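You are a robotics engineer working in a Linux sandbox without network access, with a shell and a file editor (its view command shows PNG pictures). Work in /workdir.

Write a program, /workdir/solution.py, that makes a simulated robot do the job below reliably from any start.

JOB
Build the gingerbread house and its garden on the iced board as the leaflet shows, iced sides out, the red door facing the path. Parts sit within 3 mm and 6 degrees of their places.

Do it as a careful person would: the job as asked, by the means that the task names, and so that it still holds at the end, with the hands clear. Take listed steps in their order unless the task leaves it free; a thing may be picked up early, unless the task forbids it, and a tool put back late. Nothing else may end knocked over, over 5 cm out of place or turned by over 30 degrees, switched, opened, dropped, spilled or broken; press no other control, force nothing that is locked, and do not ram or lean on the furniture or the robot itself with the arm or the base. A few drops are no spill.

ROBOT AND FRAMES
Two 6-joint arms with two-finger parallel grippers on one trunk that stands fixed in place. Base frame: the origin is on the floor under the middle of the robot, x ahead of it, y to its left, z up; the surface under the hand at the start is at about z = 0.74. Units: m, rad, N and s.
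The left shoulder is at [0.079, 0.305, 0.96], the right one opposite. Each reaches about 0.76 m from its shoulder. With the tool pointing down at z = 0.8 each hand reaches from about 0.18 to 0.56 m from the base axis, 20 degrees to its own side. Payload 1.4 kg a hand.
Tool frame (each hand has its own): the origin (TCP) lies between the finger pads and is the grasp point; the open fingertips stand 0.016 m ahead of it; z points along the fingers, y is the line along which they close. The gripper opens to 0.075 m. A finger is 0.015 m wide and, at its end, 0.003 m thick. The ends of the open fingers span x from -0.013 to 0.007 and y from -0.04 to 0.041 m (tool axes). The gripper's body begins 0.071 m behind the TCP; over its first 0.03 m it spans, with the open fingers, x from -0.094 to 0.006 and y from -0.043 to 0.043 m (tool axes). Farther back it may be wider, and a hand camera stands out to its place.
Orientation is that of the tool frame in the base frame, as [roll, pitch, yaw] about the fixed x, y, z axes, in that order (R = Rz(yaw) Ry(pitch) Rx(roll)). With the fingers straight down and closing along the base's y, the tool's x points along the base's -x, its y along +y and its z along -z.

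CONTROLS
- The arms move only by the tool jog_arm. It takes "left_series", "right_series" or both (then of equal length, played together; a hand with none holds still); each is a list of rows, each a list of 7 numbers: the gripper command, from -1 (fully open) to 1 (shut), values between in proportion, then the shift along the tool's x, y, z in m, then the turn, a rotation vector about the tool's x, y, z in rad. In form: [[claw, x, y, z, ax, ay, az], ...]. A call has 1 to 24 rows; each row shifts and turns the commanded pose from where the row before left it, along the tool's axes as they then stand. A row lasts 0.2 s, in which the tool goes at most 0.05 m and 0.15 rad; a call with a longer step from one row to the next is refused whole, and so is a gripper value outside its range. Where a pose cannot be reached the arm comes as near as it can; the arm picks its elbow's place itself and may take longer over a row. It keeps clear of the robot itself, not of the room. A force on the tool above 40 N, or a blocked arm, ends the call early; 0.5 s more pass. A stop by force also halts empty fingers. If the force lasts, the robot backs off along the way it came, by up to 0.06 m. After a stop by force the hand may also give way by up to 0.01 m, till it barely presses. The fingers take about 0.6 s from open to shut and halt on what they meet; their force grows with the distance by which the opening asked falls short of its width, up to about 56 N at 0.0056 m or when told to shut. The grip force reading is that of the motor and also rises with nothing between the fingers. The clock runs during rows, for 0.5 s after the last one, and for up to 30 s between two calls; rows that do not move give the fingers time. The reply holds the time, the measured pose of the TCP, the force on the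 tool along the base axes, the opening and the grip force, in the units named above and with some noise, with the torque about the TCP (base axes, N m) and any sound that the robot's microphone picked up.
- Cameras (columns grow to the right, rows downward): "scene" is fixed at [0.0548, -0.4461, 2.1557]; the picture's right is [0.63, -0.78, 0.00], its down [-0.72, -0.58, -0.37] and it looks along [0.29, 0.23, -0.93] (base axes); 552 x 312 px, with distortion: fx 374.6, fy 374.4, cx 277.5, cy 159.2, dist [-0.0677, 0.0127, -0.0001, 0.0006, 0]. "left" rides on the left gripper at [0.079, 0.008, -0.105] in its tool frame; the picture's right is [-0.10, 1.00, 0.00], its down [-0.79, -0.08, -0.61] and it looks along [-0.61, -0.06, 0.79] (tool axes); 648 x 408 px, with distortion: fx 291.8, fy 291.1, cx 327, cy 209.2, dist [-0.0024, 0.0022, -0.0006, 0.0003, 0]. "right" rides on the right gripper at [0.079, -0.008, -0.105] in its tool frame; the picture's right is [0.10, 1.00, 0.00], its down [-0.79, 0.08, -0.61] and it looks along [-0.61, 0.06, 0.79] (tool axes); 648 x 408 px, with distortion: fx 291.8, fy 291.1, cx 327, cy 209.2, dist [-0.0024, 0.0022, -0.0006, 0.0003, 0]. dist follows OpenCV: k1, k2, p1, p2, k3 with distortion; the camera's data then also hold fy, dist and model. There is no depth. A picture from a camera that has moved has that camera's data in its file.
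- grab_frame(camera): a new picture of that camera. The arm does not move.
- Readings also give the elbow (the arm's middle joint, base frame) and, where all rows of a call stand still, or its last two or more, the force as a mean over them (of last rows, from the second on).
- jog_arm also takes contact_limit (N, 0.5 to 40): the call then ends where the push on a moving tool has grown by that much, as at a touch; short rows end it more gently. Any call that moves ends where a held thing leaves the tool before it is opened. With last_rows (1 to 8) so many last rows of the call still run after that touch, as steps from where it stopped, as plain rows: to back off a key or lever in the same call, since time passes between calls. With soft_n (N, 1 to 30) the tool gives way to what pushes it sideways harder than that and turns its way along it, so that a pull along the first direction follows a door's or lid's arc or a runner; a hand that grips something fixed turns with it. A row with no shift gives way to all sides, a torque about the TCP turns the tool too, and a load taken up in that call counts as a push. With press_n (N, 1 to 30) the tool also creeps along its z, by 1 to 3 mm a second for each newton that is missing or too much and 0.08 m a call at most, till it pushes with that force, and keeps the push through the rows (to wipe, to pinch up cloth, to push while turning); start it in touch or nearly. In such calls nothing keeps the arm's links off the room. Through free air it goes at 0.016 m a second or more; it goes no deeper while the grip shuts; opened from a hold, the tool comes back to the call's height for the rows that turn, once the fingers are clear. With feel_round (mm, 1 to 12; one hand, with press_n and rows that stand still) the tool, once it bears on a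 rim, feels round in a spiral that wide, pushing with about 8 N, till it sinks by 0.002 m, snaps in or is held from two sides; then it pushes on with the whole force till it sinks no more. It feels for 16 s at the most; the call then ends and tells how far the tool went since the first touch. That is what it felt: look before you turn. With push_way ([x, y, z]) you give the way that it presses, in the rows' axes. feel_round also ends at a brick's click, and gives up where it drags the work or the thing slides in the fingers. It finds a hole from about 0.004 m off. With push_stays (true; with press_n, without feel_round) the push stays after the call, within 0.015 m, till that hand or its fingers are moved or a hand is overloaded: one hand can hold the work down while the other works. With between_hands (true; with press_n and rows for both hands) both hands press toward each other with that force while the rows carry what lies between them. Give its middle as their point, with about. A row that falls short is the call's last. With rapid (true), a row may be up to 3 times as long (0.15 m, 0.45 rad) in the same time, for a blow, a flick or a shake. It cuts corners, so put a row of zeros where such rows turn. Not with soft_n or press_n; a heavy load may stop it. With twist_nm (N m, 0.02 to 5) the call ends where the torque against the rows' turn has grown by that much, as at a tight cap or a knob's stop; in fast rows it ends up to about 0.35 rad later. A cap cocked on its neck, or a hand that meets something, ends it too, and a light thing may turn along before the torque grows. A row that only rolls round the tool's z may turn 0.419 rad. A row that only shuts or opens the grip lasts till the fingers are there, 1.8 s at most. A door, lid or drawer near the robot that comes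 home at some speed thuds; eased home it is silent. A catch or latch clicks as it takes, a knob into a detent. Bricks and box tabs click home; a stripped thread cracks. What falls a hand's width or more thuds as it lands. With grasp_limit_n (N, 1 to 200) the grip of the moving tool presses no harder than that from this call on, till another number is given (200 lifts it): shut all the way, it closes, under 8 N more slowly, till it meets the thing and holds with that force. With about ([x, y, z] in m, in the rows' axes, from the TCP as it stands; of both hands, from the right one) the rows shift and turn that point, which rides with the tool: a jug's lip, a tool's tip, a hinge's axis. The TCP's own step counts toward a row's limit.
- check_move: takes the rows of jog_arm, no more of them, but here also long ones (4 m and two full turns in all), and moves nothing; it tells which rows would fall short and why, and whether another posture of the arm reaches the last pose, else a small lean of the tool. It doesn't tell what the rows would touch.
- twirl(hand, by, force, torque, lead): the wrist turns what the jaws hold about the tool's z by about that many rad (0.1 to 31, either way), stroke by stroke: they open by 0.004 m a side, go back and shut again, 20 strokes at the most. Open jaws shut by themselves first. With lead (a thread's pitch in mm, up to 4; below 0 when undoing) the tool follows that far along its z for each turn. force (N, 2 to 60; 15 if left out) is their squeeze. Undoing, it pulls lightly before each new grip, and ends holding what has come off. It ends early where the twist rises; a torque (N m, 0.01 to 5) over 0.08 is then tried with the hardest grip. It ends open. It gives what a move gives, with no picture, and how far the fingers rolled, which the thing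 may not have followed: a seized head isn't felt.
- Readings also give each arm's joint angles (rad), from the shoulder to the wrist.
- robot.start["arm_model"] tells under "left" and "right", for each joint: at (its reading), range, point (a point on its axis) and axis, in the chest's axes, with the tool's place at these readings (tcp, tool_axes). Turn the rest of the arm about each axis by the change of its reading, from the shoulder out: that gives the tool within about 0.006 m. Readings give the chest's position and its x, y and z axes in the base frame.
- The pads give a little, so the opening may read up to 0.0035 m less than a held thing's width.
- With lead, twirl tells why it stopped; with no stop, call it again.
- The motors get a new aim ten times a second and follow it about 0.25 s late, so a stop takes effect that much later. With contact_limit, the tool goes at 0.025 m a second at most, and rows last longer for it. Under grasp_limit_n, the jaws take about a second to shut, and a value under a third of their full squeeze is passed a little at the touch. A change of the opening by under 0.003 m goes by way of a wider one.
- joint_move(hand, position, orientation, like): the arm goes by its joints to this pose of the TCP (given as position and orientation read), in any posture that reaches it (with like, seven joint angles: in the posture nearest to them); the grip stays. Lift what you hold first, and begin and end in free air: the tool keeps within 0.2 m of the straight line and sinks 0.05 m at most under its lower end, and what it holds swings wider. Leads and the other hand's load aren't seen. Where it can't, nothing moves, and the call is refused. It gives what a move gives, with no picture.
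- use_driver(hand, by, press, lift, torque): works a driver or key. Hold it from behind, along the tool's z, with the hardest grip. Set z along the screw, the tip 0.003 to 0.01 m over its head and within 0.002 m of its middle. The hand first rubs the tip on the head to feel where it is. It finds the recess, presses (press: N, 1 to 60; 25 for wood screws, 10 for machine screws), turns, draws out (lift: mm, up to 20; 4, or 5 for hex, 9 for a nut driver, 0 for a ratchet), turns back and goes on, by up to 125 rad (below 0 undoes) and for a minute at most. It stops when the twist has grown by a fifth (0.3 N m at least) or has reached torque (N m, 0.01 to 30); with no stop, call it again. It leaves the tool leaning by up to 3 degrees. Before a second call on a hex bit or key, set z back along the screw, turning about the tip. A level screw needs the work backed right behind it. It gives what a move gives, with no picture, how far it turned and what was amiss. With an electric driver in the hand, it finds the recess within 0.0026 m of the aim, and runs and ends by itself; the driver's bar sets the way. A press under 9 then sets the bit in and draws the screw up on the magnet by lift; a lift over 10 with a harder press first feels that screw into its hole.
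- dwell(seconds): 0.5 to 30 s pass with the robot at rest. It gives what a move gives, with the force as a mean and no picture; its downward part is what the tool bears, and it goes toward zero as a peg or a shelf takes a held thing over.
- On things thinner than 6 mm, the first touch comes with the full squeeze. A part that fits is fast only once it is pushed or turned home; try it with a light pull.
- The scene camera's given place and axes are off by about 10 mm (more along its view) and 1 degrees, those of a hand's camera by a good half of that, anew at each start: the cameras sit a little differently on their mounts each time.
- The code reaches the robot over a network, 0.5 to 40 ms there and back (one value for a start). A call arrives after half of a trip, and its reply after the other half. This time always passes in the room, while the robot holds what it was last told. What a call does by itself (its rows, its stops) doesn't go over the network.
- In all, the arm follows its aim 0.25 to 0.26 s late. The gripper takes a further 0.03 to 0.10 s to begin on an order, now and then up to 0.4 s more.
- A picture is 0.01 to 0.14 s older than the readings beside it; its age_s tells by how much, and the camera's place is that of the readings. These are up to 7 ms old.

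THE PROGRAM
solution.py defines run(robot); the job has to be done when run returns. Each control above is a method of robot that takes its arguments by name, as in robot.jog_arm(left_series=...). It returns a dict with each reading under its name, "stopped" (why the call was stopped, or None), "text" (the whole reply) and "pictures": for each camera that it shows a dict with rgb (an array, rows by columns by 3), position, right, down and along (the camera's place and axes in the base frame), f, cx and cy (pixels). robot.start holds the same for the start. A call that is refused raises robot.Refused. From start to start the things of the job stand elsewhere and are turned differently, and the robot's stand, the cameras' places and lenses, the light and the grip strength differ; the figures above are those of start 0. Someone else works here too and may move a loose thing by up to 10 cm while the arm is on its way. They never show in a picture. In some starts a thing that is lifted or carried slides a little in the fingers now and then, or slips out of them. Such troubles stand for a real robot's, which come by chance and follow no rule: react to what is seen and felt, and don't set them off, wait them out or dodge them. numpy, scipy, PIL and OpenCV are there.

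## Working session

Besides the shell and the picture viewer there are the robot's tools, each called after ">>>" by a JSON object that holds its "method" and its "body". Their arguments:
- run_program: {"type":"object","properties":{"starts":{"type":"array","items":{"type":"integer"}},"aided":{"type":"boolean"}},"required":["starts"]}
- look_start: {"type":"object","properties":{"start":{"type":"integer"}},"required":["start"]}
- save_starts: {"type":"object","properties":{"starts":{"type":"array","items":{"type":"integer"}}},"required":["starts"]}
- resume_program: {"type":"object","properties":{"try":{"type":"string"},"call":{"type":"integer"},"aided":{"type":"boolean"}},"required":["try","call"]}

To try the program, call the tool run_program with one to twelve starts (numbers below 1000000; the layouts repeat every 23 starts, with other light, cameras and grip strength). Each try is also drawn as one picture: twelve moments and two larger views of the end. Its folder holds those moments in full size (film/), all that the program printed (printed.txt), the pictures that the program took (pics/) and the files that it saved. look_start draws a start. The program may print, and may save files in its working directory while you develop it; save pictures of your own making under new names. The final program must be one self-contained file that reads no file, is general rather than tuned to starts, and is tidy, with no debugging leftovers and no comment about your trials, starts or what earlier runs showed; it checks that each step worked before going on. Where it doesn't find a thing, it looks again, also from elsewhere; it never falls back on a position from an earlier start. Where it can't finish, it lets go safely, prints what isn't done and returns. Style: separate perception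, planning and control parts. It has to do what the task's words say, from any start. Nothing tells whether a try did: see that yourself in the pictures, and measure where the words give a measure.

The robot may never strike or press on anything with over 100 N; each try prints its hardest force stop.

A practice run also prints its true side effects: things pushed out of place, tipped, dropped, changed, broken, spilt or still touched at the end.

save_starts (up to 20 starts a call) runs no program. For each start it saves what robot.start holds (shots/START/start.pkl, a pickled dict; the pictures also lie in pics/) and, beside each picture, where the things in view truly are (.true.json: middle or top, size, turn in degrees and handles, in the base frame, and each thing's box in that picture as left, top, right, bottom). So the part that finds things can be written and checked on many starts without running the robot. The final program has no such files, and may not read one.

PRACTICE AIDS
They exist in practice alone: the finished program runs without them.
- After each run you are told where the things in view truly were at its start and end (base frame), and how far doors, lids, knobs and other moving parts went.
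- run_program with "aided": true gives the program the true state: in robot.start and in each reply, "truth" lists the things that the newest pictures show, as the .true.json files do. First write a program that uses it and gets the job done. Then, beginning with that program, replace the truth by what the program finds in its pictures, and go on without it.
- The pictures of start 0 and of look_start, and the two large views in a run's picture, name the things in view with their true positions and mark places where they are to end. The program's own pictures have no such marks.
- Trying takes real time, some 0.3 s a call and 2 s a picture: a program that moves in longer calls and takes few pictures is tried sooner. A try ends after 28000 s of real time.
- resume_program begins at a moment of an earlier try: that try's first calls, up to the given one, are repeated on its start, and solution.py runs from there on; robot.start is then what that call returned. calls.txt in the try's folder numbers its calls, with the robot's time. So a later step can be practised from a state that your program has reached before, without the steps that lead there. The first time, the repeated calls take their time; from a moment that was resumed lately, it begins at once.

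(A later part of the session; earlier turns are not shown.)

```bash
cd /workdir; wc -l src/*.py; cat src/30_kit.py
```

```text
   158 src/10_geometry.py
   216 src/20_shape.py
   362 src/30_kit.py
   620 src/40_vision.py
   205 src/50_arm.py
   295 src/55_world.py
   381 src/60_plan.py
   164 src/62_paths.py
   163 src/70_motion.py
   601 src/80_task.py
  3165 total


# ============================================================================
# The kit: its pieces, their places in the racks and on the board
# ============================================================================
# A piece stands in its x-z plane with its iced side towards -y. The board's and
# the racks' frames lie in the middle of their tops, x to the right, y away.

THICK = 6.7
SLOT = 7.7
STRIPE = 9.19
TENON = 11.3
APEX = 107.8
SWEET = (2.37, 2.2)
BOARD_Z, RACK_Z = 0.765, 0.758


def slab(shape, x0, z0, x1, z1, lean=0.0):
    shape.block((x0, -THICK / 2, z0), (x1, THICK / 2, z1), lean * DEG)


def gable_shape(door):
    def on_slope(run, rise):
        return (run + rise) * 0.5 ** 0.5, APEX + (rise - run) * 0.5 ** 0.5

    shape = Shape()
    shape.panel(mirrored([
        (25, -TENON), (25, 0), (57.8, 0), (57.8, APEX - 57.8), (47.1, APEX - 47.1), (47.1, 28.8),
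        (37.5, 28.8), (37.5, APEX - 37.5), on_slope(37.15, 0), on_slope(37.15, 6), on_slope(35.9, 11.5),
        on_slope(25.3, 11.5), on_slope(24.05, 6), on_slope(24.05, 0), (0, APEX)]))
    shape.pipe([(-31.4, 69.3), (0, 100.5), (31.4, 69.3)], 1.6, 1.6)
    if door:
        doorway = np.r_[[(13, 3.5)], arc(0, 29.9, 13, None, 0, 180, 9), [(-13, 3.5)]]
        shape.ice(doorway, "red")
        shape.pipe(doorway, 2.1, 1.6)
        shape.pipe(arc(0, 68.35, 9.05, None, 0, 359.9, 13), 3.2, 1.9, "green")
        for k, paint in enumerate(("red", "green", "yellow", "red")):
            for side in (-1, 1):
                shape.sweet(side * 23.5, 10 + 11.9 * k, paint, *SWEET)
        shape.sweet(7.05, 19.3, "yellow", 2, 2.2)
    else:
        shape.ice(arc(0, 48.05, 16.1, count=18), "pane")
        for line in (arc(0, 48.05, 16.1, None, 0, 359.9, 19),
                     [(-16.1, 48.05), (16.1, 48.05)], [(0, 31.95), (0, 64.15)]):
            shape.pipe(line, 2.1, 1.6)
        for k in range(-2, 3):
            shape.sweet(12.1 * k, 13.7, "icing", *SWEET)
    slab(shape, -57.8, 0, 57.8, 28.8)
    slab(shape, -37.5, 28.8, 37.5, APEX - 37.5)
    peak = APEX * 0.5 ** 0.5
    slab(shape, -peak, peak - 53, 53 - peak, peak, 45)
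    slab(shape, 24 - peak, peak, 37.2 - peak, peak + 11.5, 45)
    slab(shape, peak - 37.2, peak, peak - 24, peak + 11.5, -45)
    slab(shape, -57.8, 28.8, -47.1, 60)
    slab(shape, 47.1, 28.8, 57.8, 60)
    slab(shape, -25, -TENON, 25, 0)
    return shape.finish()


def wall_shape():
    shape = Shape()
    shape.panel(mirrored([(35.6, 0), (35.6, 31.5), (44.9, 31.5), (44.9, 0), (55.9, 0), (55.9, 58)]))
    for x in (-16.15, 16.15):
        shape.ice(rectangle(x - 8.9, 18.2, x + 8.9, 37.8), "pane")
        for k in (-1, 0, 1):
            shape.pipe([(x + 8.9 * k, 17.5), (x + 8.9 * k, 38.5)], 2.1, 1.6)
            shape.pipe([(x - 9.6, 28 + 9.8 * k), (x + 9.6, 28 + 9.8 * k)], 2.1, 1.6)
    for part in ((-55.9, 31.5, 55.9, 58), (-35.6, 0, 35.6, 31.5), (-55.9, 0, -44.9, 31.5), (44.9, 0, 55.9, 31.5)):
        slab(shape, *part)
    return shape.finish()


def roof_shape():
    shape = Shape()
    shape.panel(rectangle(-62, 0, 62, 88), [rectangle(35.2 * k, 49.2, 45.3 * k, 65.6) for k in (-1, 1)])
    for z, paint, count in ((79.7, "green", 6), (62.55, "red", 3), (44.5, "yellow", 6),
                            (29.6, "green", 6), (15.2, "red", 6)):
        for x in 19.16 * (np.arange(count) - (count - 1) / 2):
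            shape.pipe(arc(x, z, 9.85, 10.0, 180, 360, 7), 1.6, 1.6)
            shape.sweet(x, z - 2.2, paint, *SWEET)
    for part in ((-62, 0, 62, 49.2), (-62, 65.6, 62, 88), (-35.2, 0, 35.2, 88), (-62, 0, -45.3, 88), (45.3, 0, 62, 88)):
        slab(shape, *part)
    return shape.finish()


def tree_shape(crown, paint, sweets, sweet_paints):
    shape = Shape()
    height = crown[-1][1]
    shape.panel(mirrored([(8, -TENON), (8, 0)] + crown[:-1] + [(1.45, height)]))
    shape.ice(inset(mirrored(crown[:-1] + [(0, height + 2.4)]), 1.6), paint)
    for (x, z), sweet_paint in zip(sweets, itertools.cycle(sweet_paints)):
        shape.sweet(x, z, sweet_paint, *SWEET)
    for (wide, low), (_, high) in zip(crown[::2], crown[1::2]):
        slab(shape, -wide, low, wide, (low + high) / 2)
        slab(shape, -0.7 * wide, (low + high) / 2, 0.7 * wide, high)
    slab(shape, -8, -TENON, 8, 0)
    return shape.finish()


def fence_shape():
    shape = Shape()
    shape.panel(mirrored([(18, -TENON), (18, 0), (30, 0), (30, 24.6), (22.5, 32.35),
                          (15, 24.6), (7.5, 32.35), (0, 24.6)]))
    for z in (8.7, 19.8):
        shape.pipe([(-27.2, z), (27.2, z)], 1.6, 1.6)
    for k in (-3, -1, 1, 3):
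        shape.pipe([(7.55 * k, 3.7), (7.55 * k, 28.5)], 2.1, 1.6)
    slab(shape, -30, 0, 30, 32.4)
    slab(shape, -18, -TENON, 18, 0)
    return shape.finish()


def cane_shape():
    shape = Shape()
    angle = np.r_[0, np.linspace(0, np.pi, 9), np.pi]
    sides = np.c_[np.cos(angle), 0 * angle, -np.sin(angle)]
    hubs = np.c_[np.full(11, 10.06), np.zeros(11), np.r_[-12, np.full(9, 52.1), 50.2]]
    shape.candy(hubs - 10.06 * sides, sides, 3.85, 16.3)
    shape.block((-3.9, -3.9, -12), (3.9, 3.9, 50))
    shape.block((-3.9, -3.9, 50), (24, 3.9, 66))
    return shape.finish()


def stick_shape():
    shape = Shape()
    shape.candy(np.array([(-60, 0, 0), (60, 0, 0)]), [(0, 0, -1)] * 2, 5.4, 17.2)
    shape.block((-60, -5.4, -5.4), (60, 5.4, 5.4))
    return shape.finish()


def socket(kind, x, y):
    """Outline of the hole that a piece stands in."""
    if kind == "cane":
        return arc(x, y, 4.2, count=14)
    half = {"gable": 25.8, "wall": 56.5, "roof": 62.6, "tree": 8.5, "fence": 18.6}[kind.split()[-1]]
    return rectangle(x - half, y - SLOT / 2, x + half, y + SLOT / 2)


def board_shape():
    shape = Shape()
    shape.box((-137, -122, -25), (137, 122, -13), "slate")
    shape.loft([lying(rectangle(i - 125, i - 110, 125 - i, 110 - i), z)
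                for i, z in ((0, -13), (0, -1.55), (1.55, 0))], "snow")
    shape.block((-125, -110, -13), (125, 110, 0))
    for place in leaflet_steps():
        if place.kind not in ("wall", "roof", "stick"):
            shape.face([lying(socket(place.kind, *place.pose[:2, 3] / MM), 0.05)], "hole")
    for k in range(6):
        shape.face([lying(arc(3 * (-1) ** k, -21 - 15.57 * k, 5.8, count=14), 0.4)], "button")
    return shape.finish()


def rack_shape(name):
    shape, half_length = Shape(), 145 if name == "panel rack" else 120
    shape.box((-half_length, -75, -18), (half_length, 75, 0), "wood")
    for kind, seat in RACKS[name]:
        if kind != "stick":
            shape.face([lying(socket(kind, *seat[:2, 3] / MM), 0.05)], "slot")
    for x in (-40, 40) if name == "garden rack" else ():
        for near, far, top in ((40.9, 45.9, 13), (45.9, 58.9, 8.2), (58.9, 63.9, 13)):
            shape.box((x - 4, near, 0), (x + 4, far, top), "wood")
    return shape.finish()


def leaflet_shape():
    shape = Shape()
    shape.box((-200, -1, 0), (200, 1, 286), "snow", solid=False)
    shape.block((-210, -5, 0), (210, 40, 296))
    return shape.finish()


def at(x, y, z=0.0, yaw=0.0):
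    return shift(x * MM, y * MM, z * MM) @ turn(z=yaw * DEG)


def roof_place(side):
    return at(0, 35.55, APEX, 90 * side) @ turn(x=-45 * DEG) @ at(0, -THICK / 2, -88)


SHAPES = {
    "door gable": gable_shape(True), "window gable": gable_shape(False),
    "wall": wall_shape(), "roof": roof_shape(), "stick": stick_shape(),
    "cane": cane_shape(), "fence": fence_shape(),
    "tall tree": tree_shape(
        [(26.4, 0), (10.3, 29.1), (20.1, 29.1), (6, 54.1), (13.2, 54.1), (0, 78.4)], "green",
        [(0, 60.5), (5.8, 40.8), (-6.7, 36), (0, 23.5), (10.6, 11.6), (-11.9, 9.5)], ("yellow", "red")),
    "small tree": tree_shape(
        [(20.7, 0), (8.3, 21.4), (15.9, 21.4), (4.9, 40), (10.4, 40), (0, 57.8)], "icing",
        [(0, 45.3), (4.7, 30.9), (-5.4, 27.3), (0, 18.2), (8.5, 9.3), (-9.7, 7.5)], ("blue",))}

JOINTS = {kind: np.array(spots) * MM for kind, spots in {  # where a piece meets the others
    "door gable": [(-25, 0, -TENON), (25, 0, -TENON)], "window gable": [(-25, 0, -TENON), (25, 0, -TENON)],
    "wall": [(-40, 0, 15), (40, 0, 15)], "roof": [(-40, 0, 57), (40, 0, 57)],
    "stick": [(-50, 0, 0), (50, 0, 0)], "cane": [(0, 0, -12)], "fence": [(-18, 0, -TENON), (18, 0, -TENON)],
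    "tall tree": [(-8, 0, -TENON), (8, 0, -TENON)], "small tree": [(-8, 0, -TENON), (8, 0, -TENON)]}.items()}

CANDY = ("cane", "stick")

SPANS = {  # where a piece that lies flat has two opposite edges: x, z, width, direction, and whether a notch is tight
    "gable": [(0, -7, 50, 0, False)] + [span for k in (-1, 1) for span in (
        (52.45 * k, 42, 10.7, 0, True), (26.9 * k, 91.5, 12.7, -45 * k, False))],
    "wall": [(x, 29, 58, 90, False) for x in (-27, -14, 0, 14, 27)],
    "roof": [(0, 57.4, 70.4, 0, True)] + [(53.65 * k, 57.4, 16.7, 0, True) for k in (-1, 1)],
    "tree": [(0, -7, 16, 0, False)], "fence": [(0, 12, 60, 0, False), (0, -7, 36, 0, False)],
    "cane": [(0, z, 7.7, 0, False) for z in (0, 12, 24, 36)], "stick": []}

HOUSE = {  # the height at which the gables hold each part of the house
    "door gable": 0.0, "window gable": 0.0, "wall": 0.03, "roof": 0.09, "stick": 0.09}

RACKS = {
    "panel rack": [
        ("door gable", at(-71.4, 54.2, 0.5)), ("window gable", at(71.4, 54.2, 0.5)),
        ("roof", at(-71.4, 0, -11.5)), ("roof", at(71.4, 0, -11.5)),
        ("wall", at(-71.4, -54.2, -12)), ("wall", at(71.4, -54.2, -12))],
    "garden rack": [
        ("tall tree", at(-77.5, 2.3)), ("small tree", at(-3.5, 2.3)),
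        ("fence", at(-79.8, -51.8, 0.5)), ("fence", at(-1.4, -51.8, 0.5)),
        ("cane", at(52.7, -52, -1.3) @ turn(y=0.05)), ("cane", at(62.7, 2, -1.3) @ turn(y=0.05)),
        ("stick", at(0, 52.4, 13.6))]}


class Place:
    """Where a piece goes on the board or in a rack, and the straight way by which it gets there."""

    def __init__(self, support, name, kind, pose, way=(0, 0, 1), depth=TENON, mouth=None):
        self.support, self.name, self.kind, self.pose = support, name, kind, pose
        self.way = np.array(way) / norm(way)
        self.depth = depth * MM  # this far back along its way, the piece is clear of all
        self.mouth = (mouth or depth) * MM  # and from here on it is guided
        self.drop = 0.006 if kind == "stick" else 0.0  # a groove leaves no room for the fingers
        self.loose = kind in ("roof", "stick")  # these are not centred by what they rest on
        self.piece = None
        self.upright, self.lean = self, 0.0

    def ways_in(self):
        """A gable that the hand cannot hold upright over its slot may go in leaning."""
        leans = (12, 15, 18) if "gable" in self.kind and self.support.name == "board" else ()
        return [self] + [self.leaning(lean * DEG) for lean in leans]

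    def leaning(self, lean):
        """This place, with the piece wedged in the mouth of its slot and leaning towards the robot."""
        sunk, foot = (SLOT - THICK * np.cos(lean)) / np.sin(lean) + 1, shifts(self.pose[:3, 3])
        pose = (foot @ at(0, 0.3 - SLOT / 2) @ turn(x=lean) @ at(0, THICK / 2, TENON - sunk)
                @ inverse(foot) @ self.pose)
        place = Place(self.support, self.name, self.kind, pose, pose[:3, 2], sunk)
        place.upright, place.lean = self, lean
        return place

    def turned(self, yaw):
        return Place(self.support, self.name, self.kind, shifts(self.pose[:3, 3]) @ turn(z=yaw))

    def poses(self):
        """All poses, alike to look at, in which the piece may be let go."""
        pose = shifts(self.way * self.drop) @ self.pose
        if self.kind != "stick":
            return pose[None]
        return np.array([pose @ turn(z=flip) @ turn(x=roll * DEG)
                         for flip in (0, np.pi) for roll in range(0, 360, 15)])

    def likely_poses(self):
        """How a piece may come to rest here, in the base frame: true, leaning, turned or caught on the rim."""
        poses = [way.pose for way in self.ways_in()[:2]]
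        if self.kind == "cane":
            poses += [self.turned(yaw * DEG).pose for yaw in range(0, 360, 45)]
        if self.kind == "fence":
            poses += [self.pose @ at(30 * k, 0) @ turn(y=13 * k * DEG) @ at(-reach * k, 0)
                      for k in (-1, 1) for reach in (31, 35)]
        return self.support.pose @ np.array(poses)

    def miss(self, piece):
        """From where the middle of a piece belongs to where it is, in the support's axes."""
        return apply(inverse(self.support.pose), piece.middle) - apply(self.pose, piece.shape.middle)

    def holds(self, piece, tolerance=0.003):
        pose = inverse(self.support.pose) @ piece.pose
        turned = norm(offset(self.pose, pose)[3:])
        if self.kind == "stick":
            turned = np.arccos(min(abs(self.pose[:3, 0] @ pose[:3, 0]), 1))
        return piece.name == self.kind and norm(self.miss(piece)) < tolerance and turned < tolerance * 35

    def props(self, piece):
        """Whether the piece is a gable that has its foot in this place and leans towards the robot."""
        pose, feet = inverse(self.support.pose) @ piece.pose, JOINTS[self.kind]
        return (piece.name == self.kind and "gable" in self.kind and pose[1, 2] < -2 * DEG
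                and np.abs(apply(pose, feet) - apply(self.pose, feet)).max() < 0.009)

    def bears(self, piece):
        """Whether the piece is down in this place, if not quite true."""
        return self.props(piece) or self.holds(piece, 0.007) and self.miss(piece) @ self.way < 0.0025


def leaflet_steps(board=None):
    return [Place(board, *step) for step in (
        ("back gable", "window gable", at(0, 75.8, 0, 180)),
        ("front gable", "door gable", at(0, -4.7)),
        ("left wall", "wall", at(-42.25, 35.55, 0, -90), (0, 0, 1), 71, 29.5),
        ("right wall", "wall", at(42.25, 35.55, 0, 90), (0, 0, 1), 71, 29.5),
        ("left roof", "roof", roof_place(-1), (-1, 0, 1)),
        ("right roof", "roof", roof_place(1), (1, 0, 1)),
        ("ridge", "stick", at(0, 35.55, 115.4, 90), (0, 0, 1), 2),
        ("left cane", "cane", at(-34.25, -54.05, -1, 180)),
        ("right cane", "cane", at(34.25, -54.05, -1)),
        ("left tree", "tall tree", at(-88.6, -45)),
        ("right tree", "small tree", at(88.6, -45)),
        ("left fence", "fence", at(-58.25, -92.3)),
        ("right fence", "fence", at(58.25, -92.3)))]


def finger_shape(side):
    """A finger in the tool's axes; the inside of its tip lies at y = 0."""
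    shape = Shape()
    z = np.array([-44.6, -32.9, -15.1, 13.8])
    front, back = np.full(4, 8.5), np.array([-65.2, -48.4, -33.1, -5.2])
    inner, outer = (z[-1] - z) * 0.057, np.array([20.3, 15.6, 7.9, 2.4])
    a, b, c, d = (np.c_[x, side * y, z] for x, y in
                  ((front, inner), (front, outer), (back, outer), (back, inner)))
    faces = [np.r_[b, a[::-1]], np.r_[a, d[::-1]], [a[-1], b[-1], c[-1], d[-1]]]
    faces += [[p[i], p[i + 1], q[i + 1], q[i]] for p, q in ((c, b), (d, c)) for i in range(3)]
    for face in faces:
        shape.face([np.array(face)[::side]], "metal")

    def span(x0, x1, y0, y1, z0, z1):
        return (x0, min(side * y0, side * y1), z0), (x1, max(side * y0, side * y1), z1)

    shape.box(*span(-92, 9.5, 1, 26.5, -70, -43.7), "hidden")
    shape.box(*span(-92, 9.5, -33.5, 27.5, -77.5, -69), "hidden", solid=False)
    shape.block(*span(-6, 8.5, 0, 5, 2, 15.5))
    shape.block(*span(-17, 8.5, 1, 8.5, -14, 2))
    shape.block(*span(-32, 8.5, 2, 14, -28, -14))
    shape.block(*span(-48, 8.5, 2, 20, -44, -28))
    shape.block(*span(-15, -1, 0.5, 8, -35, 6.5), 44 * DEG)
    shape.block(*span(-11, 5, 2, 20, -85, -35), 48 * DEG)
    return shape.finish()


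def palm_shape():
    """The gripper's body, its motor and its camera."""
    shape = Shape()
    shape.box((-94, -48, -101), (7, 48, -75), "hidden")
    shape.box((-75, -31, -205), (-13, 31, -101), "hidden")
    shape.box((-13, -14, -135), (68, 14, -105), "hidden")
    shape.box((68, -22, -132), (100, 22, -98), "hidden")
    return shape.finish()


def wake_shape():
    """The room behind a hand: for its wrist however bent, and for drawing back."""
    shape = Shape()
    shape.box((-119, -75, -300), (31, 75, -130), "hidden")
    shape.block((-94, -48, -130), (7, 48, -101))
    shape.block((31, -24, -192), (104, 24, -96))
    return shape.finish()


def link_shapes():
    """Upper arm, forearm and wrist; the robot wants extra room round the elbow."""
    upper, fore, wrist = Shape(), Shape(), Shape()
    upper.box((-35, -40, -35), (35, 40, 299), "hidden")
    fore.box((-35, -35, 5), (275, 35, 95), "hidden")
    fore.block((-75, -75, -50), (75, 75, 135))
    wrist.box((-31, -35, -40), (105, 35, 80), "hidden")
    return [shape.finish() for shape in (upper, fore, wrist)]
```

```bash
cd /workdir; cat src/55_world.py
```

```text
# ============================================================================
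# The world: what is believed to be where, and how pictures correct it
# ============================================================================

FACING = turn(z=-90 * DEG)
FURNITURE = Boxes(np.array([shift(0.6, 0, TABLE_Z - 0.2), shift(0.0, 0, 0.775), shift(0, 0, 1.3)]),
                  np.array([(0.7, 1.2, 0.2), (0.15, 0.42, 0.11), (0.06, 0.06, 0.5)]))
ON_TABLE = np.array([0.05, 0.05, 0.0007, 0.002, 0.002, 0.12])
SEATED = np.array([0.0007, 0.0004, 0.0006, 0.012, 0.006, 0.008])
TIPPED = np.array([0.0003, 0.0003, 0, 0.04, 0, 0])
IN_HAND = np.array([0.002, 0.0008, 0.002, 0.025, 0.04, 0.025])    # in the tool's axes
CREEP = np.array([0.0006, 0.00015, 0.0006, 0.005, 0.02, 0.005])
SLIDE = np.array([0.009, 0.0005, 0.009, 0.02, 0.25, 0.02])
SWIVELS = shift(z=0.006) @ turns(1, np.array([-0.3, -0.15, 0.15, 0.3])) @ shift(z=-0.006)  # round the pads
ROLLS = {"stick": np.array([0, 0, 0, 0.4, 0, 0]), "cane": np.array([0, 0, 0, 0, 0, 0.12])}
STRAY = np.array([0.005, 0.005, 0.005, 0.1, 0.1, 0.1])
TURNINGS = nudges(np.c_[np.zeros((700, 3)), Rotation.random(700, random_state=1).as_rotvec()])
YAWS = turns(2, np.arange(0, 360, 10) * DEG)
UNSEEN = Boxes(shift(0.55, 0, 0.78)[None], np.array([(0.3, 0.75, 0.1)]))  # where things not yet found may be


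class World:
    def __init__(self, start):
        self.belief = Belief()
        self.arms = [Arm(name, start, self.belief) for name in SIDES]
        self.overhead = Body("scene camera", local=read_camera(start["pictures"]["scene"]))
        self.belief.doubt(self.overhead, (0.008, 0.008, 0.015, 0.015, 0.015, 0.015))
        self.board = Body("board", board_shape(), local=shift(0.5, 0, BOARD_Z) @ FACING)
        self.leaflet = Body("leaflet", leaflet_shape(),
                            local=shift(0.7, 0, TABLE_Z) @ FACING @ turn(x=-27 * DEG))
        self.racks = [Body(name, rack_shape(name), local=shift(0.5, 0, RACK_Z) @ FACING) for name in RACKS]
        self.pieces = [Body(kind, SHAPES[kind], rack, seat)
                       for rack in self.racks for kind, seat in RACKS[rack.name]]
        self.homes = {piece: Place(piece.parent, piece.name, piece.name, piece.local) for piece in self.pieces}
        self.stands = {}  # where each piece was last taken from
        self.strays = set()  # the pieces that are neither in a place nor in a hand
        self.places = leaflet_steps(self.board)
        self.unknown = [self.board, self.leaflet] + self.racks
        for piece in self.pieces:
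            self.belief.doubt(piece, SEATED)

    def other(self, arm):
        return self.arms[arm is self.arms[0]]

    def on(self, support):
        """A thing and the pieces that it carries."""
        return [support] + [piece for piece in self.pieces if piece.parent is support]

    def things(self):
        return [body for body in [self.board, self.leaflet] + self.racks + self.pieces
                if not any(body.rides_on(missing) for missing in self.unknown)]

    def limbs(self):
        return [body for arm in self.arms for body in arm.bodies()]

    def bodies(self):
        return self.things() + self.limbs()

    def obstacles(self, without=()):
        """All that stands on the table."""
        held = [arm.held for arm in self.arms]
        boxes = [body.boxes() for body in self.things() if body not in held and body not in without]
        return Boxes.join([FURNITURE] + boxes + [UNSEEN] * any(
            body in self.unknown for body in [self.board] + self.racks))

    def around(self, arm):
        return Boxes.join([self.obstacles(), self.other(arm).boxes()])

    def bedded(self, shape, poses, least=-np.inf):
        """The poses lifted, by no less than least, to where a piece rests on the table, the board or a rack."""
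        points = patches(shape)[0][::3] @ poses[:, :3, :3].transpose(0, 2, 1) + poses[:, None, :3, 3]
        ground, tops = Boxes.join([body.boxes() for body in [self.board] + self.racks]), TABLE_Z
        for pose, half in zip(ground.poses, ground.halves):
            if half[0] > 0.05:
                over = (np.abs((points - pose[:3, 3]) @ pose[:3, :2]) < half[:2]).all(axis=2)
                tops = np.maximum(tops, over * (pose[2, 3] + half[2]))
        return shifts(np.outer(np.maximum((tops - points[..., 2]).max(axis=1), least), (0, 0, 1))) @ poses

    def jostle(self, piece, sigma, pivot=None):
        """A piece has been handled: it is known only this well, and a round one may have rolled."""
        self.belief.doubt(piece, sigma, pivot)
        self.belief.loosen(piece, ROLLS.get(piece.name, np.zeros(6)))

    def rattle(self, piece):
        """A piece may have tipped or rolled as far as its slot lets it."""
        self.belief.loosen(piece, ROLLS.get(piece.name, TIPPED))

    def sway(self, angle=0.012):
        """The house has been touched: its gables may have tipped in their slots, taking the rest along."""
        steps = {}
        for place in self.places:
            if place.piece is not None and place.kind in HOUSE:
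                height, foot, pose = HOUSE[place.kind], shifts(place.pose[:3, 3] - (0, 0, 0.005)), place.piece.local
                move = shift(y=angle * height) if height else foot @ turn(x=-angle) @ inverse(foot)
                steps[place.piece] = offset(pose, move @ pose)
        if steps:
            self.belief.loosen_together(steps)

    def swayed(self, place):
        """By how much the gables have tipped away from the robot, where a wall or a roof is to meet them."""
        if place.kind not in ("wall", "roof") or place.support is not self.board:
            return 0.0
        spot = (0, 0, HOUSE[place.kind])
        return sum((apply(gable.piece.local, spot) - apply(gable.pose, spot))[1]
                   for gable in self.places if "gable" in gable.kind and gable.piece) / 2

    def claim(self, piece):
        """Note the place that a piece has been found in, or else what it has come to rest on."""
        self.strays.add(piece)
        for support in self.racks + [self.board]:
            if piece.boxes().gap(support.boxes()) < 0.004:
                piece.attach(support)
        for place in self.places + [self.homes[piece]]:
            if place.piece in (None, piece) and place.bears(piece):
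                self.strays.discard(piece)
                place.piece = piece
                piece.attach(place.support)
            elif place.piece is piece:
                place.piece = None

    def lose(self, piece):
        piece.attach(None)
        if piece not in self.unknown:
            self.unknown.append(piece)
        for place in self.places:
            if place.piece is piece:
                place.piece = None


class Eyes:
    """Takes pictures and fits the world to them."""

    def __init__(self, robot, world):
        self.robot, self.world, self.belief = robot, world, world.belief

    def view(self, arm=None):
        name = arm.name if arm else "scene"
        picture = self.robot.grab_frame(camera=name)["pictures"][name]
        if arm:
            arm.take_picture(picture)
        return View(picture, arm.camera if arm else self.world.overhead, self.world.bodies())

    def kept(self, view):
        """The view in a form that stays good when the arms move on."""
        return view.but(camera=Body("", parent=Body(""), local=view.camera.pose),
                        limbs=[Body(body.name, body.shape, local=body.pose) for body in self.world.limbs()])

    def renewed(self, views):
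        return [view.but(bodies=self.world.things() + (view.limbs or self.world.limbs())) for view in views]

    def fit(self, views, wanted, stages):
        return Fit(self.belief, self.renewed(views), wanted, stages)

    def match(self, views, wanted, judged, stages, share=0.5, edges=25):
        """Fit the wanted bodies; adopt the result if the judged ones agree with the views."""
        fit = self.fit(views, wanted, stages)
        count, found = fit.agreement(judged)
        if count >= edges and found >= share:
            fit.accept()
            return True
        return False

    def surprises(self, views, piece, closely=False):
        return [Surprise(view, piece, closely) for view in self.renewed(views)]

    def choose(self, views, piece, others, guesses, sigma, pivot, beat, share):
        """Adopt the best of the fits that start from these poses of a piece, if it is good."""
        home, covariance, merits = piece.local, self.belief.covariance.copy(), []

        def suppose(pose):
            piece.put(pose)
            self.world.jostle(piece, sigma, pivot)

        for pose in guesses:
            suppose(pose)
            merits.append(self.fit(views, [piece] + others, NORMAL).merit([piece]))
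        if max(merits) > beat:
            suppose(guesses[np.argmax(merits)])
            if self.match(views, [piece] + others, [piece], NORMAL, share):
                return True
        piece.local, self.belief.covariance = home, covariance
        return False

    def has_slid(self, views, piece, others, plain, pivot, likely=()):
        """Look for a piece elsewhere in its plane, and adopt a pose that does clearly better than the plain fit."""
        def vary(pose, draws):
            return pivot @ nudges(draws * SLIDE / 4) @ inverse(pivot) @ pose

        slid = vary(piece.pose, 4 * np.random.default_rng(0).standard_normal((2000, 6)))
        guesses = [*likely, *(pivot @ SWIVELS @ inverse(pivot) @ piece.pose),
                   *hunt(self.surprises(views, piece), piece.shape, slid, vary)]
        beat = max(plain.merit([piece]), 0) + 0.12 * plain.agreement([piece])[0] + 8
        return self.choose(views, piece, others, guesses, IN_HAND, pivot, beat, 0.65)

    def track(self, views, piece, others, stages):
        """Measure a held piece, which may have slid, along with other bodies; tell whether it was made out."""
        tool = piece.parent.pose
        self.belief.loosen(piece, CREEP, tool)
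        plain = self.fit(views, [piece] + others, stages)
        count, found = plain.agreement([piece])
        if found < (0.78 if stages is NORMAL else 0.68) and self.has_slid(views, piece, others, plain, tool):
            return True
        if found > 0.45 or others and plain.agreement(others)[1] > 0.6:
            plain.accept()
        return count >= 25 and found >= 0.5

    def review(self, views):
        """Measure all that is built; returns how well each piece in sight agrees with the views."""
        built = self.world.on(self.world.board)
        self.world.sway(0.02)
        for piece in built[1:]:
            self.belief.loosen(piece, SEATED)
        fit = self.fit(views, built, NORMAL)
        count, found = fit.agreement(built[:1])
        if count < 80 or found < 0.5:
            return {}
        fit.accept()
        agreements = {piece: fit.agreement([piece]) for piece in built[1:]}
        shares = {piece: found for piece, (count, found) in agreements.items() if count >= 50}
        for place in self.world.places:
            piece = place.piece
            if shares.get(piece, 1) < 0.75 and self.has_slid(
                    views, piece, [], fit, piece.pose @ shifts(piece.shape.middle), place.likely_poses()):
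                shares[piece] = 0.75
        return shares

    def calibrate(self, arm, view):
        """Where the hand's camera sits, from the fingers that it sees."""
        given = arm.camera.local
        for x, y in itertools.product((0, -0.009, 0.009), repeat=2):
            arm.camera.local = given @ shift(x, y)
            if self.match([view], arm.fingers, arm.fingers, ROUGH, 0.62):
                return True
        arm.camera.local = given
        return False

    def find(self, view, body, share=0.45):
        """Search the table for the board, the leaflet or a rack."""
        world, home = self.world, body.local
        if body not in world.unknown:
            world.unknown.append(body)
        members = world.on(body)
        body.local = frame(home[:3, 3], rot((0, 0, -np.pi / 2 - heading(home))) @ home[:3, :3])
        ground = Ground(view.but(bodies=world.bodies()), 0.005)
        radius = 0.36 if body is world.leaflet else 0.22
        world.unknown.remove(body)
        for likeness, pose in ground.candidates(body, members, radius, np.arange(-60, 61, 7.5) * DEG):
            body.local = pose
            self.belief.doubt(body, (0.05, 0.05, 0.02, 0.05, 0.1, 0.1) if body is world.leaflet else ON_TABLE)
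            if likeness > 0.4 and self.match([view], members, members, ROUGH, share, 80):
                return True
        body.local = home
        world.unknown.append(body)
        return False

    def landings(self, surprises, shape, blob, eye):
        """The likeliest poses of a fallen piece that hides this point from the eye: lying, standing or on others."""
        rng, back, middle = np.random.default_rng(0), eye - blob, shifts(shape.middle)
        rolls = np.arange(0, 360, 30) if shape is SHAPES["stick"] else np.array([-90, 90])
        flat, upright = ((YAWS[:, None] @ turns(0, angles * DEG)).reshape(-1, 4, 4)
                         for angles in (rolls, np.array([-60, -30, 0, 30, 60])))
        for turnings, rise in ((flat, 0.0), (upright, 0.0), (TURNINGS, 0.0), (TURNINGS, 0.05)):
            def rested(poses):
                return self.world.bedded(shape, poses, -np.inf if rise == 0 else 0.0)

            def vary(pose, draws):
                return rested(pose @ middle @ nudges(1.5 * STRAY * draws) @ inverse(middle))

            size = (4000 // len(turnings), len(turnings))
            middles = blob + rng.normal(0, (0.01, 0.01, 0), size + (3,)) + rng.uniform(0, (0, 0, rise), size + (3,))
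            poses = rested((shifts(middles) @ turnings @ inverse(middle)).reshape(-1, 4, 4))
            heights = (poses @ middle)[:, 2, 3] - blob[2]
            yield from hunt(surprises, shape, rested(shifts(np.outer(heights, back / back[2] * (1, 1, 0))) @ poses), vary, 2)

    def find_stray(self, views, piece, spot):
        """Search the views for a piece that lies, leans or stands somewhere near a spot."""
        world, surprises, home = self.world, self.surprises(views, piece, True), self.world.homes[piece]
        guesses = [piece.pose, home.support.pose @ home.pose, world.stands.get(piece, piece.pose)] + [
            pose for place in world.places if place.kind == piece.name and place.piece is None
            for pose in place.likely_poses()]
        sights = []
        for view, surprise in zip(views, surprises):
            sights += [(blob, view.camera.pose[:3, 3]) for blob in surprise.blobs(piece.shape, spot)
                       if all(norm(blob - other) > 0.02 for other, _ in sights)]
        for blob, eye in sights[:3]:
            guesses += self.landings(surprises, piece.shape, blob, eye)
        world.unknown.remove(piece)
        if self.choose(views, piece, [], guesses, STRAY / 2, None, 25, 0.6):
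            world.jostle(piece, STRAY / 2)
            world.claim(piece)
            return True
        world.unknown.append(piece)
        return False
```

```bash
cd /workdir; cat src/80_task.py | sed -n 1,330p
```

```text
# ============================================================================
# The task
# ============================================================================

PADS = np.array([(0, 0, 0.012), (0.007, 0, -0.02), (-0.03, 0, -0.02)])
NUDGED = np.array([0.002, 0.002, 0, 0, 0, 0.01])
SHOVED = np.array([0.012, 0.012, 0, 0, 0, 0.12])
TABLE_SPOTS = [np.array((x, y, TABLE_Z)) for x in (0.32, 0.55) for y in (-0.48, -0.24, 0, 0.24, 0.48)]
HOOK = np.array([0.02, 0, 0.052])
SHIFTED = 0.008  # a thing that is found this far off calls for a new plan
SETBACK = 2.5    # and so does a step that turns out this much costlier
PROBES = [0.0004 * np.sqrt(max(k - 2, 0)) * np.array([np.cos(2.4 * k), np.sin(2.4 * k)]) for k in range(18)]


class Seating:
    """How a held piece stands to the pose in which it is to be let go; in the axes of the support."""

    def __init__(self, arm, place, pose):
        self.arm, self.piece, self.place, self.pose = arm, arm.held, place, pose
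        self.planned = pose @ inverse(arm.held.local)
        self.cameras = [arm]

    def tool(self, height, aside=0.0):
        """The tool pose for this height along the way in; a round piece keeps the roll it has."""
        roll = offset(self.pose, self.planned @ self.piece.local)[3] if self.piece.name == "stick" else 0.0
        return (self.place.support.pose @ shifts(self.place.way * height + aside)
                @ self.pose @ turn(x=roll) @ inverse(self.piece.local))

    def misses(self):
        joints = JOINTS[self.piece.name]
        return apply(inverse(self.place.support.pose) @ self.piece.pose, joints) - apply(self.pose, joints)

    def height(self):
        return (self.misses() @ self.place.way).mean()

    def sideways(self):
        return self.misses().mean(axis=0) - self.place.way * self.height()

    def is_centred(self):
        """Whether the piece is true in those ways that its place does not see to."""
        if self.piece.name == "cane":
            return abs(offset(self.place.support.pose @ self.pose, self.piece.pose)[5]) < 2 * DEG
        return not self.place.loose or norm(self.sideways()) < 0.001

    def is_tipped(self):
        """Whether a fence has one end of its tenon in the slot and the other on the rim."""
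        heights = self.misses() @ self.place.way
        return self.piece.name == "fence" and heights.min() < 0.006 and np.ptp(heights) > 0.004


class Builder:
    def __init__(self, robot):
        self.start = robot.start
        self.world = World(robot.start)
        self.eyes = Eyes(robot, self.world)
        self.planner = Planner(self.world)
        self.drives = {}
        for arm in self.world.arms:
            self.drives[arm] = Drive(robot, self.world, arm, self.drives)
        self.poor_posts = []
        self.attempts = collections.Counter()
        self.origins = {rack: np.eye(4) for rack in self.world.racks}  # where it stood, in its own frame

    # Getting about

    def go(self, arm, *postures):
        """Take the arm to the first of these postures that it has a way to; the other one makes way if it must."""
        world, other = self.world, self.world.other(arm)
        in_the_way = arm.boxes(postures[0]).gap(other.boxes(), 0.07) < 0.07 and not other.held
        path = None if in_the_way else find_path(world, arm, postures[0])
        if path is None:
            self.drives[other].travel(find_path(world, other, REST) or [])
            paths = (find_path(world, arm, posture, gap) for gap in (0.003, 0.001) for posture in postures)
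            path = next(filter(None, paths), None)
        if path is None:
            raise Stuck("no free way for the %s arm" % arm.name)
        self.drives[arm].travel(path)

    def tour(self, spot, distance, arms=None):
        """Yield one view of a spot after another, each from somewhere else."""
        world = self.world
        for arm in arms or sorted(world.arms, key=lambda arm: -arm.side * spot[1]):
            for posture in overviews(world, arm, spot, distance) if arm.held is None else ():
                with contextlib.suppress(Stuck):
                    self.go(arm, posture)
                    if arm.opening < 0.06:
                        self.drives[arm].jaws(FULL_OPENING)
                    yield self.eyes.view(arm)

    # Finding things

    def survey(self):
        """Find the board, the racks and the leaflet, and learn how the arms err."""
        world, eyes = self.world, self.eyes
        overhead = View(self.start["pictures"]["scene"], world.overhead, [])
        for body in [world.board] + world.racks + [world.leaflet]:
            eyes.find(overhead, body)
        for arm in world.arms:
            for view in itertools.chain([arm.sight], self.tour(np.array((0.35, 0.3 * arm.side, TABLE_Z)), 0.3, [arm])):
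                if eyes.calibrate(arm, view):
                    break
        for arm in world.arms[::-1]:
            self.locate(world.board, [arm])
            for rack in world.racks:
                if rack in world.unknown or rack.pose[1, 3] * arm.side > 0:
                    self.locate(rack)
            self.go(arm, REST)
        if world.leaflet in world.unknown:
            eyes.find(eyes.view(), world.leaflet)

    def locate(self, body, arms=None):
        """Measure the board or a rack with a hand's camera; if it is not there, search for it."""
        world, eyes, members = self.world, self.eyes, self.world.on(body)
        if body not in world.unknown:
            for view in itertools.islice(self.tour(body.middle, 0.3, arms), 2):
                if eyes.match([view], members, members, ROUGH, 0.6, 80) or eyes.find(view, body):
                    return
        for arm in world.arms:
            self.go(arm, REST)
        spots = [(0.5, y, TABLE_Z) for y in (0, 0.33, -0.33)]
        if eyes.find(eyes.view(), body):
            spots.insert(0, body.middle)
        for spot in spots:
            for view in itertools.islice(self.tour(np.array(spot), 0.33), 2):
                if eyes.find(view, body):
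                    return
        raise Stuck("the %s is nowhere to be seen" % body.name)

    def relocate(self, rack):
        """Measure a rack that has been moved."""
        self.world.belief.loosen(rack, SHOVED)
        for piece in self.world.on(rack)[1:]:
            self.world.rattle(piece)
        self.locate(rack)

    def search(self, piece):
        """Find a piece that has fallen or been moved."""
        world, eyes = self.world, self.eyes
        below = np.r_[piece.middle[:2], TABLE_Z]
        for spot in [below] + sorted(TABLE_SPOTS, key=lambda spot: norm(spot - below))[:5]:
            earlier = []
            for view in itertools.islice(self.tour(spot, 0.26), 4 if spot is below else 2):
                standing_ = [body for body in world.things() if body is not world.leaflet]
                eyes.match([view], standing_, standing_, NORMAL)
                if earlier and eyes.find_stray([view] + earlier[:2], piece, spot):
                    return
                earlier.insert(0, eyes.kept(view))
        raise Stuck("the %s is nowhere to be seen" % piece.name)

    def sees(self, arm, body, stages, share=0.5):
        """Measure a thing that is to be handled, along with what it stands on and what else stands there."""
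        world, support = self.world, body.parent or body
        members = world.on(support)
        if support in world.racks:
            world.belief.loosen(support, NUDGED)
        return self.eyes.match([self.eyes.view(arm)], members, members, stages, share)

    def watch(self, arm, others, tools):
        """Post the free hand where it sees the arm's piece at the last of these tool poses."""
        world, piece, watcher = self.world, arm.held, self.world.other(arm)
        keep_out = Boxes.join([arm.boxes()] + [arm.boxes(arm.solve(tool)) for tool in tools])
        spots = np.array([*JOINTS[piece.name]] + [HOOK] * (piece.name == "cane"))
        with arm.supposed(arm.solve(tools[-1])):
            postures = viewpoint(world, watcher, piece, others, spots, keep_out,
                                 0.1 * sharpness(world, arm, piece, others), self.poor_posts)
        for posture in postures[:8]:
            path = find_path(world, watcher, posture)
            if path is not None:
                self.drives[watcher].travel(path)
                if watcher.opening < 0.06:
                    self.drives[watcher].jaws(FULL_OPENING)
                return [arm, watcher]
        return [arm]

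    def track(self, piece, cameras, others, stages):
        return self.eyes.track([self.eyes.view(arm) for arm in cameras], piece, others, stages)

    def confirm(self, piece, cameras, others):
        """Make sure how a piece sits in the fingers after it was carried."""
        if not self.track(piece, cameras, others, NORMAL):
            raise Stuck("the %s cannot be made out in the fingers" % piece.name)

    # Taking and passing

    def close_in(self, arm, body, grasp, look):
        """From the stand-off, bring the open fingers round a thing."""
        drive, limit = self.drives[arm], 0.0028 if body.name == "stick" else 0.004
        if not look(NORMAL):
            raise Stuck("the %s hand does not see the %s" % (arm.name, body.name))
        drive.settle(body.pose @ grasp.poses @ shift(z=-STAND_OFF), PADS, 0.002, 2)
        drive.glide(body.pose @ grasp.poses @ shift(z=-0.003))
        if not look(FINE) or drive.settle(body.pose @ grasp.poses, PADS, 0.0012, 6) > limit:
            drive.draw_back()
            raise Stuck("the %s hand does not get round the %s" % (arm.name, body.name))

    def reach_for(self, arm, body, grasp):
        """Bring the open fingers round a thing where it stands; returns False if it is found to have moved."""
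        world, drive, support = self.world, self.drives[arm], body.parent or body
        planned = body.pose @ grasp.poses
        self.go(arm, look_out(world, arm, planned @ shift(z=-STAND_OFF), support))
        drive.prepare(grasp.openings)
        if body in world.pieces:
            world.rattle(body)
        if not self.sees(arm, body, NORMAL, 0.58) and support in world.racks:
            self.relocate(support)
            drive.prepare(grasp.openings)
        if misfit(planned, body.pose @ grasp.poses, PADS) > SHIFTED:
            return False
        self.go(arm, arm.solve(body.pose @ grasp.poses @ shift(z=-STAND_OFF)))
        self.close_in(arm, body, grasp, lambda stages: self.sees(arm, body, stages))
        return True

    def grip(self, arm, piece, grasp):
        """Close the fingers, which centres the piece between them."""
        drive = self.drives[arm]
        if not drive.pinch(grasp.widths, piece.name in CANDY):
            drive.jaws(grasp.openings)
            self.world.jostle(piece, IN_HAND, arm.tool.pose)
            drive.draw_back()
            raise Stuck("the %s hand missed the %s" % (arm.name, piece.name))
        aside = offset(grasp.poses, inverse(piece.pose) @ arm.tool.pose) * (1, 0, 1, 0, 1, 0)
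        piece.parent, piece.local = arm.tool, inverse(grasp.poses @ nudge(aside))
        arm.held, arm.width = piece, float(grasp.widths)
        self.world.jostle(piece, IN_HAND, arm.tool.pose)

    def let_go(self, arm):
        drive, arm.held = self.drives[arm], None
        drive.jaws(opening_to_leave(self.world, arm))
        drive.draw_back()

    def set_down(self, arm):
        """Leave a piece on the table, for want of a better place."""
        self.go(arm, *resting_spots(self.world, arm), arm.joints)
        arm.held.attach(None)
        self.let_go(arm)

    def take(self, arm, piece, grasp):
        """Draw a piece out of where it stands; if it sticks, leave it there for another try."""
        world, drive, way_out = self.world, self.drives[arm], self.planner.way_out(piece)
        if not self.reach_for(arm, piece, grasp):
            return
        support, world.stands[piece], gripped = piece.parent, piece.pose, arm.tool.pose
        self.grip(arm, piece, grasp)
        if drive.push(shifts(way_out * 0.015 / norm(way_out)) @ gripped, 0.007) < 0.7:
            drive.glide(gripped, pace=0.004, free=False)
            piece.attach(support)
            piece.put(world.stands[piece])
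            self.let_go(arm)
            raise Stuck("the %s sticks" % piece.name)
        lifted = shifts(way_out) @ gripped
        drive.glide(lifted, pace=0.006, free=False)
        drive.settle(lifted, PADS, 0.006, 2)
        world.strays.discard(piece)

    def hand_over(self, giver, grasp):
        piece, taker = giver.held, self.world.other(giver)
        fingers = taker.fingers + giver.fingers
        postures = self.planner.meeting(giver, grasp)
        if not postures:
            raise Stuck("the hands cannot meet")
        self.go(giver, postures[0])
        planned = present_grasp(giver)
        self.confirm(piece, self.watch(giver, giver.fingers, [giver.tool.pose])[-1:], fingers)

        def still_fits():
            return (self.planner.passing_cost(giver, present_grasp(giver), grasp)
                    < self.planner.passing_cost(giver, planned, grasp) + SETBACK)

        def look(stages):
            return (self.track(piece, [taker, giver], fingers, stages) or stages is FINE) and still_fits()

        if not still_fits():
            return
        self.drives[taker].prepare(grasp.openings)
        self.go(taker, taker.solve(piece.pose @ grasp.poses @ shift(z=-STAND_OFF - 0.01)))
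        self.close_in(taker, piece, grasp, look)
        self.grip(taker, piece, grasp)
        self.let_go(giver)

    # Sliding the racks

    def shove(self, rack, goal):
        """Slide a rack over the table with open fingers, and note where it belongs."""
        world, (cost, arm, hold) = self.world, self.planner.shove(rack, goal)
        self.attempts[rack] += 1
        if not np.isfinite(cost):
            raise Stuck("no way to slide the %s" % rack.name)
        move = offset(rack.pose, goal)
        if not self.reach_for(arm, rack, hold):
            return
        drive, start = self.drives[arm], rack.pose
        touch = until_touch(start @ hold.poses, arm.opening, np.sign(move[1]) * start[:3, 1],
                            Boxes.join([body.boxes() for body in world.on(rack)]))
        drive.glide(touch, pace=0.004)
        rack.move(move * drive.push(start @ nudge(move) @ inverse(start) @ touch, 0.012))
        drive.glide(rack.pose @ hold.poses, pace=0.004, free=False)
        drive.draw_back()
        self.relocate(rack)
        self.origins[rack] = inverse(rack.pose) @ start @ self.origins[rack]

    def draw_near(self, pieces):
        """Draw a rack nearer if none of these pieces is within easy reach; tell whether it was tried."""
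        rack = pieces[0].parent
        if rack in self.world.racks and self.attempts[rack] < 3 and min(map(self.planner.reach_cost, pieces)) > 1.5:
            goal = self.planner.nearer_pose(rack)
            if goal is not None:
                self.shove(rack, goal)
                return True
        return False

    def displaced(self, rack):
        move = offset(np.eye(4), self.origins[rack])
        return norm(move[:3]) > 0.025 or norm(move[3:]) > 15 * DEG

    # Putting in place

    def post_watch(self, seating, *heights):
        tools = [seating.tool(0) @ shift(z=-STAND_OFF)] + [seating.tool(height) for height in heights]
        seating.cameras = self.watch(seating.arm, self.world.on(seating.place.support), tools)

    def measure(self, seating):
        if seating.place.kind in HOUSE:
            self.world.sway()
        self.track(seating.piece, seating.cameras, self.world.on(seating.place.support), FINE)

    def insert(self, arm, place):
        """Put the held piece in its place, unless it turns out to sit too badly in the fingers."""
        world, drive = self.world, self.drives[arm]
```

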